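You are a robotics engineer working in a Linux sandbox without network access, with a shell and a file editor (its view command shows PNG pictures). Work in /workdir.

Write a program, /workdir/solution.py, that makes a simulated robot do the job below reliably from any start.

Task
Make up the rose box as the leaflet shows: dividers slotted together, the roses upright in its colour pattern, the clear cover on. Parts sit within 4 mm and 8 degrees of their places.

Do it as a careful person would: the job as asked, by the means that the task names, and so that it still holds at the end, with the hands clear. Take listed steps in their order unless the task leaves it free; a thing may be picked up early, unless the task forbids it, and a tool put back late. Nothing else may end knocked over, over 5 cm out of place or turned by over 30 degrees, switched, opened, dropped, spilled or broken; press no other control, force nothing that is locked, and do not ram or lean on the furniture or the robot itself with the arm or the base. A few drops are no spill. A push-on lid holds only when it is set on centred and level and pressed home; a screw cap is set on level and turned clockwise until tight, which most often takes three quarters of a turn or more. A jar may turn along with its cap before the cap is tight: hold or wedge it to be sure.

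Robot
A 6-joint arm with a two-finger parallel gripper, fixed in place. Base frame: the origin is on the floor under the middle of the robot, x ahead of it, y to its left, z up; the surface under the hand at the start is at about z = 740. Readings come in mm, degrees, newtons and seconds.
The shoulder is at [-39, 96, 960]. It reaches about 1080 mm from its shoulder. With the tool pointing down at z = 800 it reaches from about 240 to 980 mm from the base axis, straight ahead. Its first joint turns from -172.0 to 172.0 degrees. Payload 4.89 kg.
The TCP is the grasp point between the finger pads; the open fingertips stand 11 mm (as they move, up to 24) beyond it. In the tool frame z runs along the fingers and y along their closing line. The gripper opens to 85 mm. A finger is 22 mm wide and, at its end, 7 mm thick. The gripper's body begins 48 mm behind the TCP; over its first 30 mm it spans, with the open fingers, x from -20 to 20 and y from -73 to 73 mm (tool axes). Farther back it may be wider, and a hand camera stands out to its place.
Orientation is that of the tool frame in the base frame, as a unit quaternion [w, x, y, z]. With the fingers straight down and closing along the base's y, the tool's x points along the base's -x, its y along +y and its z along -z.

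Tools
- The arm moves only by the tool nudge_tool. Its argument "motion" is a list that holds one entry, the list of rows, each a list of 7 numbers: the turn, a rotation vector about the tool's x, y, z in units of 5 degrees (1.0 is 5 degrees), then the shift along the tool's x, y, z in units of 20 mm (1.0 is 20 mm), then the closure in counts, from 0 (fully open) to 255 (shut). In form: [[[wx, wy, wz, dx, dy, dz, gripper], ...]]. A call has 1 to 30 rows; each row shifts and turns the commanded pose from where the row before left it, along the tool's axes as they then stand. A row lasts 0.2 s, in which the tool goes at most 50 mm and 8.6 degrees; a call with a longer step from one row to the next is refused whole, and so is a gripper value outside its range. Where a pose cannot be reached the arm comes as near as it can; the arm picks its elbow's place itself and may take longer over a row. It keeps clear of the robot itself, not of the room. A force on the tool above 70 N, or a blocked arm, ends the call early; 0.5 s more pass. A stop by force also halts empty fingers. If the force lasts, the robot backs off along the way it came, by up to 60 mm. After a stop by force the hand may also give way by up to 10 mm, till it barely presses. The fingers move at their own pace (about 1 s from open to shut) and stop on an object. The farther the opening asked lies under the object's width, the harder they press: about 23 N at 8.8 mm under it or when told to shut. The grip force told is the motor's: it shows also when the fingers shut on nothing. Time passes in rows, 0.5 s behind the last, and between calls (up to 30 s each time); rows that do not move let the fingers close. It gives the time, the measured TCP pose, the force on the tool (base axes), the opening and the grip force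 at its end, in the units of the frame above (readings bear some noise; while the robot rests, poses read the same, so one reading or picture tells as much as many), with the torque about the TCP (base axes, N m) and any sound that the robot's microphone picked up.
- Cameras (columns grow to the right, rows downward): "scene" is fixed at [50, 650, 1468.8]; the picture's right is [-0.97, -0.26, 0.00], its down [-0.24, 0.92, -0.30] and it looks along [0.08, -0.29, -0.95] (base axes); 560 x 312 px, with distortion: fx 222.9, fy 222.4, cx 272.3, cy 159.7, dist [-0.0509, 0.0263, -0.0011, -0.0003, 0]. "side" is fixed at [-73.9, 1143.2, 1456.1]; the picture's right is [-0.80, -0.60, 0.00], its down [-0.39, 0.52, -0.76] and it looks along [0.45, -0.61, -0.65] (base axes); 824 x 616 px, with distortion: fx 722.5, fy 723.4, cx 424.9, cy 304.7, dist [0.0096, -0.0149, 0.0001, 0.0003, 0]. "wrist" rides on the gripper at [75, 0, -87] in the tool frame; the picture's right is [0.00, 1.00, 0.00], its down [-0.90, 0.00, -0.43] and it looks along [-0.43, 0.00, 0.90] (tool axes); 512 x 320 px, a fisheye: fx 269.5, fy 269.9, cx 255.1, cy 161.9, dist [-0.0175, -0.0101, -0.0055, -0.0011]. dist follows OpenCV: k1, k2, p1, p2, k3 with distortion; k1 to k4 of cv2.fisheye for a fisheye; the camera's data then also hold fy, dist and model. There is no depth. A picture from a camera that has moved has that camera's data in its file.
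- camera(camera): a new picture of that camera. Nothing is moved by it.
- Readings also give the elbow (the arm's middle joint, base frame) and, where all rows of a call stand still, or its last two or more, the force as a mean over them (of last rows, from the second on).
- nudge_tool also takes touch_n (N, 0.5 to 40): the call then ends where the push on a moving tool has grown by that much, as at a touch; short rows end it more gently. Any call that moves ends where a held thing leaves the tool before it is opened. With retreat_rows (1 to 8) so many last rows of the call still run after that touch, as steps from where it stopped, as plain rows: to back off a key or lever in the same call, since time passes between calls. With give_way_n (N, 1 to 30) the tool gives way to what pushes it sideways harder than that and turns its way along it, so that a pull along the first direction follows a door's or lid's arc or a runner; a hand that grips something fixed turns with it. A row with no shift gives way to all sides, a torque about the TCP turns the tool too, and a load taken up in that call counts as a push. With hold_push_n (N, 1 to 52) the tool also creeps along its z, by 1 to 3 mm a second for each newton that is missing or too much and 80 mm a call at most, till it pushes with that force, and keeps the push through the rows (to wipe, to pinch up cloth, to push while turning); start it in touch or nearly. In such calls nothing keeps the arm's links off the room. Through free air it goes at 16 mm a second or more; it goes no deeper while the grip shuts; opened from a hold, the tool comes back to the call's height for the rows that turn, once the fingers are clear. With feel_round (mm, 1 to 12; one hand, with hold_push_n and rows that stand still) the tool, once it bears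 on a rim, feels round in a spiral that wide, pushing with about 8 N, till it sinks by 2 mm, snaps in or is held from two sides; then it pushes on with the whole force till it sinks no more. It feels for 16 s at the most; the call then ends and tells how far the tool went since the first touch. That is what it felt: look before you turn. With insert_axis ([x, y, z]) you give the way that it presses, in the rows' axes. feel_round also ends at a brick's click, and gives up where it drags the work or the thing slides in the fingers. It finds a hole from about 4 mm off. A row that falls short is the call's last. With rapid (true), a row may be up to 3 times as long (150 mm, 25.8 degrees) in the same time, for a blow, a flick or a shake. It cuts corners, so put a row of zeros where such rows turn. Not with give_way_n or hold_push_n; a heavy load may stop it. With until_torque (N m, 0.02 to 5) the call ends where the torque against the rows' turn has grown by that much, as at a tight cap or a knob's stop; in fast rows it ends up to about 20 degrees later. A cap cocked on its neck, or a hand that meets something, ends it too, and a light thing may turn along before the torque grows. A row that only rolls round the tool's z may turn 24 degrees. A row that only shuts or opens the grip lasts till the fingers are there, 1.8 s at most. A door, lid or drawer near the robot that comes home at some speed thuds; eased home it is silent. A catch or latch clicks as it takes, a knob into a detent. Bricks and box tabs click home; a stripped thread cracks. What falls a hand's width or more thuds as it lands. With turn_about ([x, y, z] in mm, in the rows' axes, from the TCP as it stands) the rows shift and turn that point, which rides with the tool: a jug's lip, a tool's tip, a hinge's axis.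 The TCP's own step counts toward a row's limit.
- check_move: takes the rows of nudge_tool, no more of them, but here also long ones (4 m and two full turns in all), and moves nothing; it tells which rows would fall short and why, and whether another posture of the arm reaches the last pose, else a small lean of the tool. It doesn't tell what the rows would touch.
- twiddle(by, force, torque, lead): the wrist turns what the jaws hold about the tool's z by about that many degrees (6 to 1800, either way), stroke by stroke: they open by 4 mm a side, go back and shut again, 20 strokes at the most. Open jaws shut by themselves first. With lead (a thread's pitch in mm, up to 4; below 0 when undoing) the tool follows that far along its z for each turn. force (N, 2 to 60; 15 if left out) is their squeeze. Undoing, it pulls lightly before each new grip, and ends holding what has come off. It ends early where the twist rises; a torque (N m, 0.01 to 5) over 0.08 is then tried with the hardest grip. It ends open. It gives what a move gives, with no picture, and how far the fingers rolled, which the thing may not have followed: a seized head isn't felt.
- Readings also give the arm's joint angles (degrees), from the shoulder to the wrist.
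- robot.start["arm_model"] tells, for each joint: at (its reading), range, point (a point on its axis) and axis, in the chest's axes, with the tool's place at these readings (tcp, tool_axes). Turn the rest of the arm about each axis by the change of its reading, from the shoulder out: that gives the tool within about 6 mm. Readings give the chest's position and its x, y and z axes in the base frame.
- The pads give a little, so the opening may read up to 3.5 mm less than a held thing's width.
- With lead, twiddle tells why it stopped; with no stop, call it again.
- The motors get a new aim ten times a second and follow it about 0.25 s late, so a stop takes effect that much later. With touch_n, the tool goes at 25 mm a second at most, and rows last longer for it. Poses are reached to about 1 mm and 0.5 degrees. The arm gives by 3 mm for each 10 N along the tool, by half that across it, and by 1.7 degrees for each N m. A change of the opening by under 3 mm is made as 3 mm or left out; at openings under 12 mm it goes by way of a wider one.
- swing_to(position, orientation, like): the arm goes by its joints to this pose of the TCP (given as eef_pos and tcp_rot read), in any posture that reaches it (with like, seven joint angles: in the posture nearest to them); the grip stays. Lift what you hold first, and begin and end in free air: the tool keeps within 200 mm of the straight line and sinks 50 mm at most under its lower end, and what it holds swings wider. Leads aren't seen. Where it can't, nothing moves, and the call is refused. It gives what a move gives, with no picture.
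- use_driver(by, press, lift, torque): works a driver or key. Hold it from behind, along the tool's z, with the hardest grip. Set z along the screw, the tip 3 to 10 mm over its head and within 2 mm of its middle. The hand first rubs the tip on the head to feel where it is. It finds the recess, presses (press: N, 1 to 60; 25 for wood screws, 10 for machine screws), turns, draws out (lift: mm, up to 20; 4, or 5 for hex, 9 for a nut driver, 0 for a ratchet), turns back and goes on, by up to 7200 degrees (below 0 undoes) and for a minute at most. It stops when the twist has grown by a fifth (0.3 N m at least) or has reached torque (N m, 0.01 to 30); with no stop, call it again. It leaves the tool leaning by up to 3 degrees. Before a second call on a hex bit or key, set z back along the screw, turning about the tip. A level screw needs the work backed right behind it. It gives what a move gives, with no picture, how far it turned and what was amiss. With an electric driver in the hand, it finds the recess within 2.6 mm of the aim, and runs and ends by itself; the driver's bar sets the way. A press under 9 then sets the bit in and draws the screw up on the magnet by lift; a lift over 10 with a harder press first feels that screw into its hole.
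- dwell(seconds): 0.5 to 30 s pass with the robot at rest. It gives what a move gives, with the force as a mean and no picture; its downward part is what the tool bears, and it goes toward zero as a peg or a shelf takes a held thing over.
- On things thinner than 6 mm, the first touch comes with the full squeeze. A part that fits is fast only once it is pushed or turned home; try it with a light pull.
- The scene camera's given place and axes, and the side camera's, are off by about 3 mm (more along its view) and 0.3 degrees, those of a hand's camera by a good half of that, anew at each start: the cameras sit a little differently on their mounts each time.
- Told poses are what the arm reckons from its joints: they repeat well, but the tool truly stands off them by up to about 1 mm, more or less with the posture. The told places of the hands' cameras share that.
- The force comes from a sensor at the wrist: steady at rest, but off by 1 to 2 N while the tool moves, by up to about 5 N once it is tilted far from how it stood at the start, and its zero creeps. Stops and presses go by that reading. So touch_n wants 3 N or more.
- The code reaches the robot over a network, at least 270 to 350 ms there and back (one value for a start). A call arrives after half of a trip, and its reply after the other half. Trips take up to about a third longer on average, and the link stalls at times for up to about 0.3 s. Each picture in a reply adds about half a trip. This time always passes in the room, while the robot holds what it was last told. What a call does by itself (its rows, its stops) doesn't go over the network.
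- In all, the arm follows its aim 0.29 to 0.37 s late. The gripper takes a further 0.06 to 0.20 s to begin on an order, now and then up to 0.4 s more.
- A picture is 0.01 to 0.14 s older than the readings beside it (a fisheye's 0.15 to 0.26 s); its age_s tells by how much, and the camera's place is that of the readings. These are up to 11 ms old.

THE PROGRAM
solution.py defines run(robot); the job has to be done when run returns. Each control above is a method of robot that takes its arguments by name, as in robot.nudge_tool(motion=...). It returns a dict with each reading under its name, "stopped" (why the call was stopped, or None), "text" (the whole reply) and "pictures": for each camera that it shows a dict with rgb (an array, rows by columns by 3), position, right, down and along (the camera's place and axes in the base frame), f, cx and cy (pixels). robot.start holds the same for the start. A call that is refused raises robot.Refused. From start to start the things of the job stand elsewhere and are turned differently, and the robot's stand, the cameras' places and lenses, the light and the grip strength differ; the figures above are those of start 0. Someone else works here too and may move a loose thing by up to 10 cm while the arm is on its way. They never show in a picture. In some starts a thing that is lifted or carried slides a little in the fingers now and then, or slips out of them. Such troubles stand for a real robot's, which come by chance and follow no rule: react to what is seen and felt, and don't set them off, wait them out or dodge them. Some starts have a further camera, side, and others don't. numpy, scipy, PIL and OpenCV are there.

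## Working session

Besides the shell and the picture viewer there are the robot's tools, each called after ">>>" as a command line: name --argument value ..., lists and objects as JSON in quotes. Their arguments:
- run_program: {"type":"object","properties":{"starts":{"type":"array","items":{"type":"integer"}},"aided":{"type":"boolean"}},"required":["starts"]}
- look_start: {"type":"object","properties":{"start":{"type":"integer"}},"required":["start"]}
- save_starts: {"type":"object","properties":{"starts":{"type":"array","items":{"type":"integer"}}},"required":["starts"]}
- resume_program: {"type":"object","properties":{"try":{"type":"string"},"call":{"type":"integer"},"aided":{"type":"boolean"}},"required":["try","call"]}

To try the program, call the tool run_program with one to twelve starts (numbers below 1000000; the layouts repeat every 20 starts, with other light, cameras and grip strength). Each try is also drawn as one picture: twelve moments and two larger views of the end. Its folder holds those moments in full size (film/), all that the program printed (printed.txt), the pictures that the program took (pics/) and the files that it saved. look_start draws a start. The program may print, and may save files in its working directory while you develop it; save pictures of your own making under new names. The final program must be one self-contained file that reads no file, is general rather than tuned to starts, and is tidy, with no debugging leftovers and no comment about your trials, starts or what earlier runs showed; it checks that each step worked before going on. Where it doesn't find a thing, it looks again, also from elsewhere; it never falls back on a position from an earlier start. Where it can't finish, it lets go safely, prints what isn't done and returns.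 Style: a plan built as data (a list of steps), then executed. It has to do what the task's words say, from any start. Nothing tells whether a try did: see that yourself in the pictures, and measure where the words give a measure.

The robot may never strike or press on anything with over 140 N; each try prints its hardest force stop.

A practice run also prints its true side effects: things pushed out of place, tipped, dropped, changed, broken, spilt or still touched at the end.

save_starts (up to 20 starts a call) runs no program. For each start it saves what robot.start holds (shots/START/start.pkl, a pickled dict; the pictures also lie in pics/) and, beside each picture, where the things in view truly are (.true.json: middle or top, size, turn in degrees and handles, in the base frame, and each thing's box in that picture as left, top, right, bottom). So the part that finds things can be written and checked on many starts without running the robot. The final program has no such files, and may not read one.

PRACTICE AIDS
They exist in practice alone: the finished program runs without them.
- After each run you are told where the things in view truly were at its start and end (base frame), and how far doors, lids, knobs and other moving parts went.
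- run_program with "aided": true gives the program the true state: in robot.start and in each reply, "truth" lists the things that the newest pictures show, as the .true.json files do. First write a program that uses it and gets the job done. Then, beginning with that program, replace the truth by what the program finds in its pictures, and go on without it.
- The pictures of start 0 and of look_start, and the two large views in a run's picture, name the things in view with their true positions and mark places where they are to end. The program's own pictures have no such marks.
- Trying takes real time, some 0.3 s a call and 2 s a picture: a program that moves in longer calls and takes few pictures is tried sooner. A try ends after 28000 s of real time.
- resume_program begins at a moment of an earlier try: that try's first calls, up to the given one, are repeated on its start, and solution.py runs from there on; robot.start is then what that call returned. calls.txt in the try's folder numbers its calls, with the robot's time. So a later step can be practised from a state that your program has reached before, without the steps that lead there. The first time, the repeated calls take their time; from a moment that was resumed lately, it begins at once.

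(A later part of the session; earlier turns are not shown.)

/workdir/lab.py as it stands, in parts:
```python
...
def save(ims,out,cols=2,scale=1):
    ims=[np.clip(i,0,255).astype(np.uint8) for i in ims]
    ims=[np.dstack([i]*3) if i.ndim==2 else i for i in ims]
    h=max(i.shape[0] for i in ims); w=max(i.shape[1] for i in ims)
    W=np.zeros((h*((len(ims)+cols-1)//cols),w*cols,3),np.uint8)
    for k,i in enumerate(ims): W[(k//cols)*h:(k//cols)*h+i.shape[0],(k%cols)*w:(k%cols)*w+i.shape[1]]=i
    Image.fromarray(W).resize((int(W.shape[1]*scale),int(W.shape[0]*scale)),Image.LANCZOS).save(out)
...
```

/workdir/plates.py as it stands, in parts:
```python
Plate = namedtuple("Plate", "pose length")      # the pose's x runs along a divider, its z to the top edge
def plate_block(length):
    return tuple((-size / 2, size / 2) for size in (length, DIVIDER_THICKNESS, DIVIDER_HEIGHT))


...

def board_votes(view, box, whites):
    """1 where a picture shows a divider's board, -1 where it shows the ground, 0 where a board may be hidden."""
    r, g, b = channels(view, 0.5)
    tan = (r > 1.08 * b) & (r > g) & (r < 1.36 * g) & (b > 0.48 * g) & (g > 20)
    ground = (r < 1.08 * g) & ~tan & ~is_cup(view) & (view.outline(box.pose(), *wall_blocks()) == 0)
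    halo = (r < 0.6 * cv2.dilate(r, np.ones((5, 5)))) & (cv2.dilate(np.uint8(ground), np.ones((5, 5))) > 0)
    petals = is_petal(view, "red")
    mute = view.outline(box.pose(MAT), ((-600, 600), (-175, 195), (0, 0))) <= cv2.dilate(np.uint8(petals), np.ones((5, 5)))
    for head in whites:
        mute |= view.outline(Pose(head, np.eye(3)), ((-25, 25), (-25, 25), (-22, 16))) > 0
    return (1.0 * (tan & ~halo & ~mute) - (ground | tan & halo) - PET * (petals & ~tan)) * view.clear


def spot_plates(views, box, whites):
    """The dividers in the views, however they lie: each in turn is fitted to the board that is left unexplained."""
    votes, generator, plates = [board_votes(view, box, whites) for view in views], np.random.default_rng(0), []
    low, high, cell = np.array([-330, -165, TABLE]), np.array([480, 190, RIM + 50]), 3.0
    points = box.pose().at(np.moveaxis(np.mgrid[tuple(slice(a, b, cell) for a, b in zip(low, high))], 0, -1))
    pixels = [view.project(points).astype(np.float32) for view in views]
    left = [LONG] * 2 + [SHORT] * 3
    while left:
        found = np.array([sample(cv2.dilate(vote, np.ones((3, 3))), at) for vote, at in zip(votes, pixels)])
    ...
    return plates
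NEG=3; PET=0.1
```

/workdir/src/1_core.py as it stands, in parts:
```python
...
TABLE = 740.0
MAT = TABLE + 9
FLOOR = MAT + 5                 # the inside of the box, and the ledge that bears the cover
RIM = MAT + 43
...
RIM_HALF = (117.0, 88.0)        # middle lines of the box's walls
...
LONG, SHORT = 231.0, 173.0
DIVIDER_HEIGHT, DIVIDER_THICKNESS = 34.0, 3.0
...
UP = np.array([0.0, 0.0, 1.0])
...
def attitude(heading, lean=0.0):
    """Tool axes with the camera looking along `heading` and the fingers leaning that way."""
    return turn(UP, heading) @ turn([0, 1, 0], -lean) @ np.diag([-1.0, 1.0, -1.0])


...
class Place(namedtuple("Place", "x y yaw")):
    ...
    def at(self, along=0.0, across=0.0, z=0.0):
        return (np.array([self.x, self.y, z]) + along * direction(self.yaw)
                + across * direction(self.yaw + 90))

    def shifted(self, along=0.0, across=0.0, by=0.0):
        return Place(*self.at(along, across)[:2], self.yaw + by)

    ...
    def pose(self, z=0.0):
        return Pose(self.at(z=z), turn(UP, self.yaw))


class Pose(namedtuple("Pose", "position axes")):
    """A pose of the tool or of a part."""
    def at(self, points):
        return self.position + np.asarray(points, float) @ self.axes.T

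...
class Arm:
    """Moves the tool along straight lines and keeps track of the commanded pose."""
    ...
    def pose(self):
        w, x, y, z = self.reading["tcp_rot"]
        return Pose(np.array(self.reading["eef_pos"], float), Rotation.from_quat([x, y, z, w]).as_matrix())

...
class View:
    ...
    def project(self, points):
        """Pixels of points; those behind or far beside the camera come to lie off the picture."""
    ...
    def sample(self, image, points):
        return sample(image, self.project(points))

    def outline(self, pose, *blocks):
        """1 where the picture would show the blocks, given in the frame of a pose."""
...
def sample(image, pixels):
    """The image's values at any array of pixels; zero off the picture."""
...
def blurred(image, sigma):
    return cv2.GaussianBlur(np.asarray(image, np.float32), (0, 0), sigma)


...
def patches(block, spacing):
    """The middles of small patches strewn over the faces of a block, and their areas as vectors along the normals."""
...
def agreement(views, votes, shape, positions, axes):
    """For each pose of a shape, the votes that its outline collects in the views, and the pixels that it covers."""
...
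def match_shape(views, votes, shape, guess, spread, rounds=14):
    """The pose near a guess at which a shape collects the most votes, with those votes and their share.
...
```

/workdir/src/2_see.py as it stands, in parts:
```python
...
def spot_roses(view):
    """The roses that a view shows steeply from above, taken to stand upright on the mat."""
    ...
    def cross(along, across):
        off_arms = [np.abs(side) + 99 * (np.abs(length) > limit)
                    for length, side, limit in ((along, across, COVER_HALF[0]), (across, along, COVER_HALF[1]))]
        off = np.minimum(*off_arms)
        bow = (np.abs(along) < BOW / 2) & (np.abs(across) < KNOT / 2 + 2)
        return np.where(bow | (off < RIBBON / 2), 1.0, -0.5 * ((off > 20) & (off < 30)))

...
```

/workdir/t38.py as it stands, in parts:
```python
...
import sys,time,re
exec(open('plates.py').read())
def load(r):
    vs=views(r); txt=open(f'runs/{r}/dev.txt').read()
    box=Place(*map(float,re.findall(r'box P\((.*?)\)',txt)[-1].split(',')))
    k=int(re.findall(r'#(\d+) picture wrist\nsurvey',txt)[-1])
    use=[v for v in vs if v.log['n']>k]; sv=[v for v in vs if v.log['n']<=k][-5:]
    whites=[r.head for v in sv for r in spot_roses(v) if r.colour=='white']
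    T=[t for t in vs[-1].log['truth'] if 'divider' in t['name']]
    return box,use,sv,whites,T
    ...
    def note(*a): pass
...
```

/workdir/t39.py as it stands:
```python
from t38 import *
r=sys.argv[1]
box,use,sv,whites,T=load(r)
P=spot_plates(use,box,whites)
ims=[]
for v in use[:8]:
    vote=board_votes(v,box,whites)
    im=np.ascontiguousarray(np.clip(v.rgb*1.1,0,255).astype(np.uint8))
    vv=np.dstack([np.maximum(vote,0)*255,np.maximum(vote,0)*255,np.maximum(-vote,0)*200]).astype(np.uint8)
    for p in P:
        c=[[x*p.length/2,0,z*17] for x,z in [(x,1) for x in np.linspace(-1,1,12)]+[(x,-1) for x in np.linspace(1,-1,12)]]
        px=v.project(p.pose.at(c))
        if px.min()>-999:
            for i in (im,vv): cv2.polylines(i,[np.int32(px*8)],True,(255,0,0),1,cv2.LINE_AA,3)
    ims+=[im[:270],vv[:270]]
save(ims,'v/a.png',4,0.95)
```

View /workdir/v/a.png

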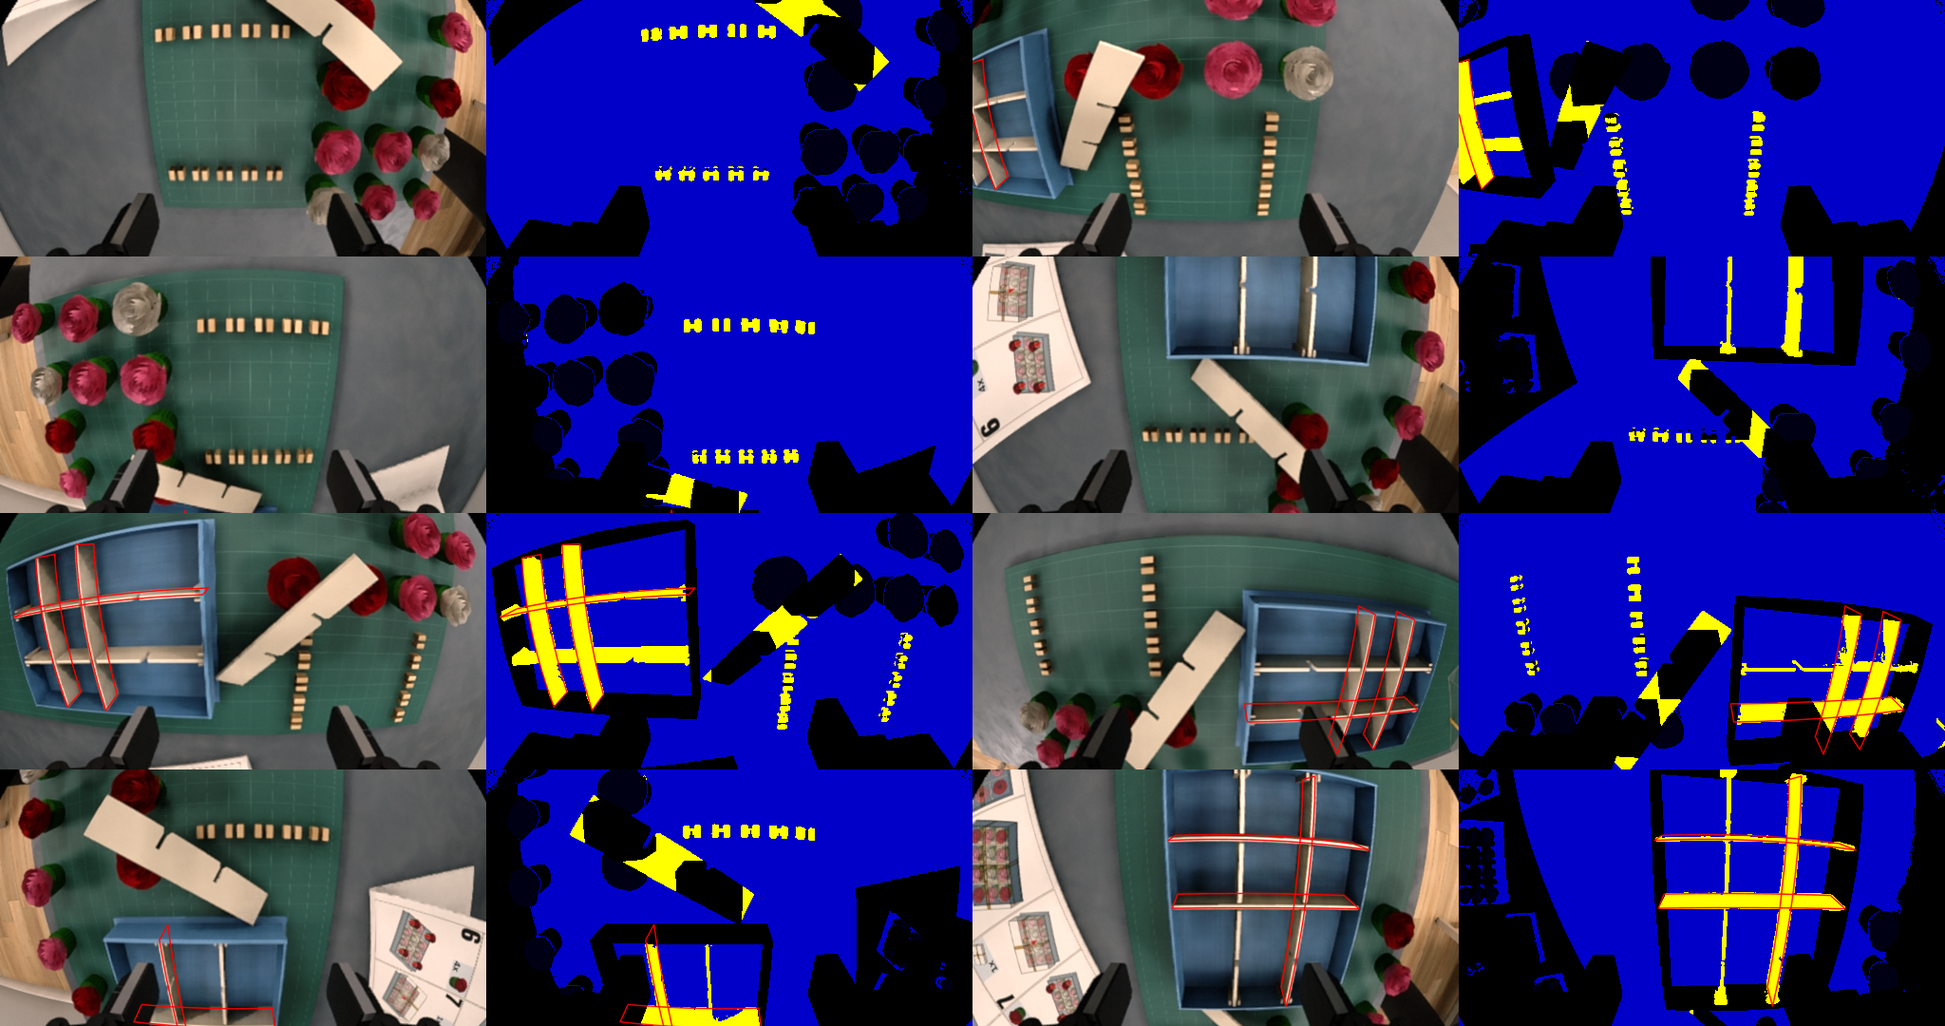

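```bash
cd /workdir && python3 - <<'E'
s=open('plates.py').read()
s=s.replace('''    for head in whites:
        mute |= view.outline(Pose(head, np.eye(3)), ((-25, 25), (-25, 25), (-22, 16))) > 0
''','').replace(', whites)',')')
open('plates.py','w').write(s)
for f in ('t38.py','t39.py'):
    s=open(f).read().replace('box,whites)','box)').replace("whites=[r.head for v in sv for r in spot_roses(v) if r.colour=='white']","whites=[]")
    open(f,'w').write(s)
E
cat > t40.py <<'E'
from t38 import *
r=sys.argv[1]
box,use,sv,whites,T=load(r)
print(box)
P=[Plate(box.shifted(0,s*29).pose(771),LONG) for s in (-1,1)]
ims=[]
for v in use[4:12]:
    vote=board_votes(v,box)
    im=np.ascontiguousarray(np.clip(v.rgb*1.1,0,255).astype(np.uint8))
    m=sum(v.outline(p.pose,plate_block(p.length)) for p in P)>0
    vv=np.dstack([np.maximum(vote,0)*255+(vote<0)*m*255,np.maximum(vote,0)*255,np.maximum(-vote,0)*200*~m]).astype(np.uint8)
    print([np.round(np.ravel(agreement([v],[np.where(vote<0,3*vote,vote)],patches(plate_block(LONG),4),p.pose.position[None],p.pose.axes[None]))) for p in P])
    ims+=[im[:270],vv[:270]]
save(ims,'v/a.png',4,0.95)
E
python3 t40.py 022_start105
```

```text
Place(x=675.1, y=-524.3, yaw=89.89)
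[array([-714., 1444.]), array([ 710., 2021.])]
[array([2168., 3031.]), array([ 417., 1796.])]
[array([-4537.,  6322.]), array([1249., 3163.])]
[array([-445., 1160.]), array([ 550., 1954.])]
[array([-952., 2764.]), array([1666., 4281.])]
[array([3030., 4631.]), array([1097., 2787.])]
[array([-6680.,  9506.]), array([1320., 4770.])]
[array([-844., 2635.]), array([1878., 4117.])]
```

View /workdir/v/a.png

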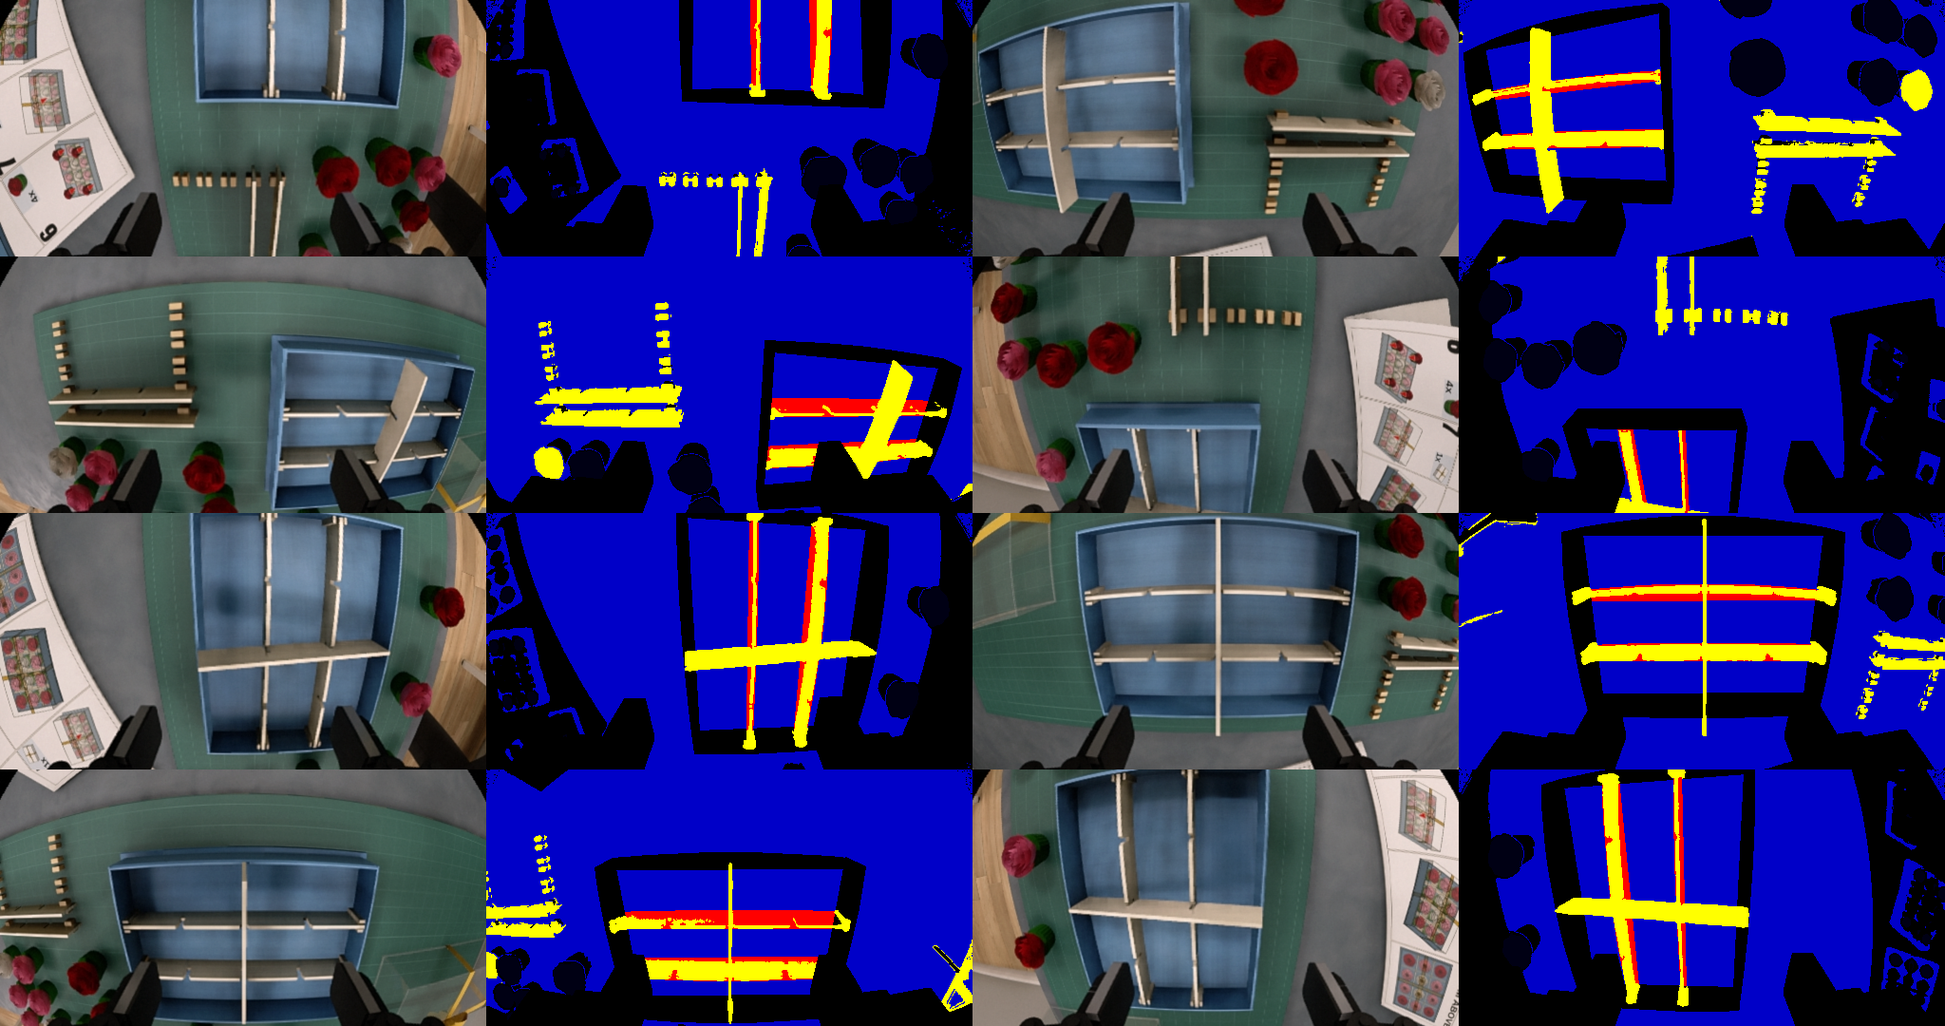

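```bash
cd /workdir && python3 - <<'E'
s=open('plates.py').read()
s=s.replace('''    ground = (r < 1.08 * g)''','''    tan |= (view.outline(box.pose(RIM), [(-half, half) for half in (*RIM_HALF, 0)]) > 0) & (b < 1.35 * r) & (r < 1.36 * g) & (b > 0.48 * g)
    ground = (r < 1.08 * g)''').replace('NEG=3; PET=0.1','import os; NEG=float(os.environ.get("NEG",2)); PET=0.1')
open('plates.py','w').write(s)
E
cat > all38.sh <<'E'
(python3 t38.py -q $1 022_start10{2,3,4,5,6} > /tmp/a.txt &  python3 t38.py -q $1 022_start1{07,08,09,10,15} > /tmp/b.txt; wait); cat /tmp/a.txt /tmp/b.txt
E
bash all38.sh
```

```text
022_start102 12 views 38s 5
   231.0 long  err [-0.25 -1.35 -1.45] tilt 62/53 BAD
   173.0 short err [ 2.04 -4.3  -6.1 ] tilt 8/5 BAD
022_start103 12 views 54s 4
   173.0 long  err [26.46 -0.2   5.45] tilt 11/11 BAD
022_start104 12 views 39s 5
   231.0 long  err [-0.49 -1.05 -0.44] tilt 17/17 
022_start105 12 views 41s 5
   231.0 long  err [-4.43 -0.07  0.67] tilt 0/0 BAD
   173.0 short err [-0.53 -0.05 -0.03] tilt 10/10 
022_start106 11 views 39s 4
   231.0 long  err [ 1.4   1.09 -2.3 ] tilt 62/53 BAD
022_start107 12 views 38s 5
   231.0 long  err [0.85 0.33 0.48] tilt 9/10 
022_start108 12 views 39s 5
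   231.0 long  err [0.76 0.66 0.71] tilt 11/11 
022_start109 12 views 39s 5
   231.0 long  err [0.28 0.56 0.67] tilt 9/10 
022_start110 12 views 40s 5
   231.0 long  err [1.65 0.53 0.64] tilt 7/7 
022_start115 11 views 47s 5
   173.0 short err [-0.56 -0.32  0.66] tilt 64/65 
```

```bash
cd /workdir && python3 - <<'E'
s=open('plates.py').read()
a=s.index('def spot_plates')
s=s[:a]+'''def guess_plates(worth, corner, cell, generator, count=40000):
    """Poses at which a short divider would cover the most worth in a block of cells: any, and upright ones."""
    hull = np.argwhere(worth >= 3) * cell + corner
    a, b = hull[generator.integers(len(hull), size=(2, 5 * count))]
    keep = np.flatnonzero(np.abs(np.linalg.norm(a - b, axis=1) - 0.65 * SHORT) < 0.35 * SHORT)[:count]
    probes = np.array([[x, 0, z] for x in np.linspace(-0.47, 0.47, 12) * SHORT for z in (-13, 0, 13)])
    for free in (1, 0):
        middles = (a + b)[keep] / 2 * [1, 1, free] + (1 - free) * ((MAT + FLOOR + DIVIDER_HEIGHT) / 2) * UP
        along = (b - a)[keep] * [1, 1, free] + 1e-6
        normal = np.cross(generator.normal(size=along.shape) * free + UP, along)
        axes = np.stack([along, normal, np.cross(along, normal)], -1)
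        axes /= np.linalg.norm(axes, axis=1, keepdims=True)
        index = np.round((middles[:, None] + np.einsum("nij,pj->npi", axes, probes) - corner) / cell).astype(int)
        score = worth[tuple(np.moveaxis(np.clip(index, 0, np.array(worth.shape) - 1), -1, 0))].sum(1)
        yield from (Pose(middles[best], axes[best]) for best in np.argsort(-score)[:2])


def spot_plates(views, box):
    """The dividers in the views, however they lie: each in turn is fitted to the board that is left unexplained."""
    boards, generator, frame = [board_votes(view, box) for view in views], np.random.default_rng(0), box.pose()
    low, high, cell = np.array([-330, -165, TABLE]), np.array([480, 190, RIM + 50]), 3.0
    points = frame.at(np.moveaxis(np.mgrid[tuple(slice(a, b, cell) for a, b in zip(low, high))], 0, -1))
    pixels = [view.project(points).astype(np.float32) for view in views]

    def unexplained(plates):
        covered = [sum(view.outline(pose, plate_block(length)) for pose, length in plates) for view in views]
        return [np.where(mask > 0, np.minimum(board, 0), board) for mask, board in zip(covered, boards)]

    def fit(votes, guess, length, slack):
        pose, total, share = match_shape(views, [blurred(vote, 0.7) for vote in votes], patches(plate_block(length), 9),
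                                         guess, [slack, 2, 3, 12, 2, 1.5])
        return total, share, Plate(pose, length)

    plates, left = [], [LONG] * 2 + [SHORT] * 3
    while left:
        votes = unexplained(plates)
        found = np.array([sample(cv2.dilate(vote, np.ones((3, 3))), at) for vote, at in zip(votes, pixels)])
        against, backing = np.sum(found < -1, 0), np.sum(found > 0.3, 0)
        worth = np.where(against > 0, -np.minimum(against, 3), np.minimum(backing, 5))
        if np.sum(worth >= 3) < 100:
            break
        fits = [fit(votes, Pose(frame.at(guess.position), frame.axes @ guess.axes), SHORT, 8)
                for guess in guess_plates(worth, low, cell, generator)]
        note("   plate", *["%d/%.2f"%f[:2] for f in fits])
        best = max(fits, key=lambda entry: entry[0] * abs(entry[1]))
        fits = [fit(votes, best[2].pose, length, 20) for length in set(left)]
        note("      len", *["%d:%d/%.2f"%(f[2].length,*f[:2]) for f in fits])
        _, share, plate = max(fits, key=lambda entry: entry[0])
        if share < 0.3:
            break
        plates.append(plate)
        left.remove(plate.length)
    for index, plate in list(enumerate(plates)) * 2:
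        plates[index] = fit(unexplained(plates[:index] + plates[index + 1:]), plates[index].pose, plate.length, 3)[2]
    return plates
import os; NEG=float(os.environ.get("NEG",2)); PET=0.2
'''
s=s.replace("- (ground | tan & halo) -","- NEG * (ground | tan & halo) -")
open('plates.py','w').write(s)
E
bash all38.sh
```

```text
022_start102 12 views 65s 5
   231.0 long  err [-0.14 -0.09  0.34] tilt 53/53 
   173.0 short err [-0.07  0.8   0.29] tilt 7/5 
022_start103 12 views 61s 5
   231.0 long  err [-0.51  0.16  0.2 ] tilt 11/11 
   231.0 long  err [ 3.61 -0.87  1.45] tilt 2/0 BAD
022_start104 12 views 62s 5
   231.0 long  err [-0.88  0.8  -0.92] tilt 17/17 
022_start105 12 views 64s 5
   173.0 short err [-0.07 -0.07  0.01] tilt 10/10 
   231.0 long  err [ 2.86 -0.62  2.05] tilt 3/0 BAD
022_start106 11 views 58s 5
   231.0 long  err [-0.65  0.58 -0.45] tilt 52/53 
   173.0 short err [-3.07  1.92  0.04] tilt 10/5 BAD
022_start107 12 views 67s 5
   231.0 long  err [-2.57 -0.26 -0.08] tilt 10/10 
022_start108 12 views 61s 5
   231.0 long  err [-1.37  0.62  0.48] tilt 10/11 
022_start109 12 views 65s 5
   231.0 long  err [-1.43  0.38  0.53] tilt 10/10 
   231.0 long  err [-3.64 -0.27  1.44] tilt 2/0 BAD
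022_start110 12 views 61s 5
   231.0 long  err [1.62 0.54 0.64] tilt 7/7 
022_start115 11 views 60s 5
   173.0 short err [-0.56 -0.31  0.66] tilt 64/65 
```

```bash
cd /workdir && cat > t41.py <<'E'
from lab import *
exec(open('src/3_job.py').read())
st=pickle.load(open('shots/0/start.pkl','rb'))
class R: start=st; Refused=Exception
a=Arm(R,None)
print(a.base,a.stretch,a.side_offset,a.wrist_length,a.hand_length)
for lean in (0,30,45,50,60):
    p=Pose(np.array([800,0,810.]),attitude(0,lean)); al=p.axes[:,2]; w=p.position-a.hand_length*al
    link=np.cross(al,[0,1,0]); print(lean,w,w-a.wrist_length*link)
E
python3 t41.py; ls runs | tr '\n' ' '
```

```text
[ 60.3  -0.1 960.2] 817.0547175521735 134.02449 100.02281000000002 242.0712
0 [ 800.      0.   1052.07] [ 699.98    0.   1052.07]
30 [ 678.96    0.   1019.64] [592.34   0.   969.63]
45 [628.83   0.   981.17] [558.1    0.   910.44]
50 [614.56   0.   965.6 ] [550.27   0.   888.98]
60 [590.36   0.   931.04] [540.35   0.   844.41]
002_start0 003_start0 004_start0 005_start0 005_start10 005_start15 005_start16 005_start6 005_start9 006_start0 007_start0 008_start0 009_start0 010_start0 011_start0 012_start0 012_start15 012_start6 012_start9 013_start21 013_start25 013_start26 013_start30 013_start32 013_start36 013_start43 013_start47 014_start21 015_start21 016_start47 017_start21 017_start22 017_start23 017_start24 017_start30 017_start47 018_start21 018_start23 018_start24 019_start21 019_start47 020_start23 020_start47 021_start21 021_start23 021_start24 021_start30 021_start47 022_start100 022_start101 022_start102 022_start103 022_start104 022_start105 022_start106 022_start107 022_start108 022_start109 022_start110 022_start115 023_start120 023_start121 023_start125 
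```

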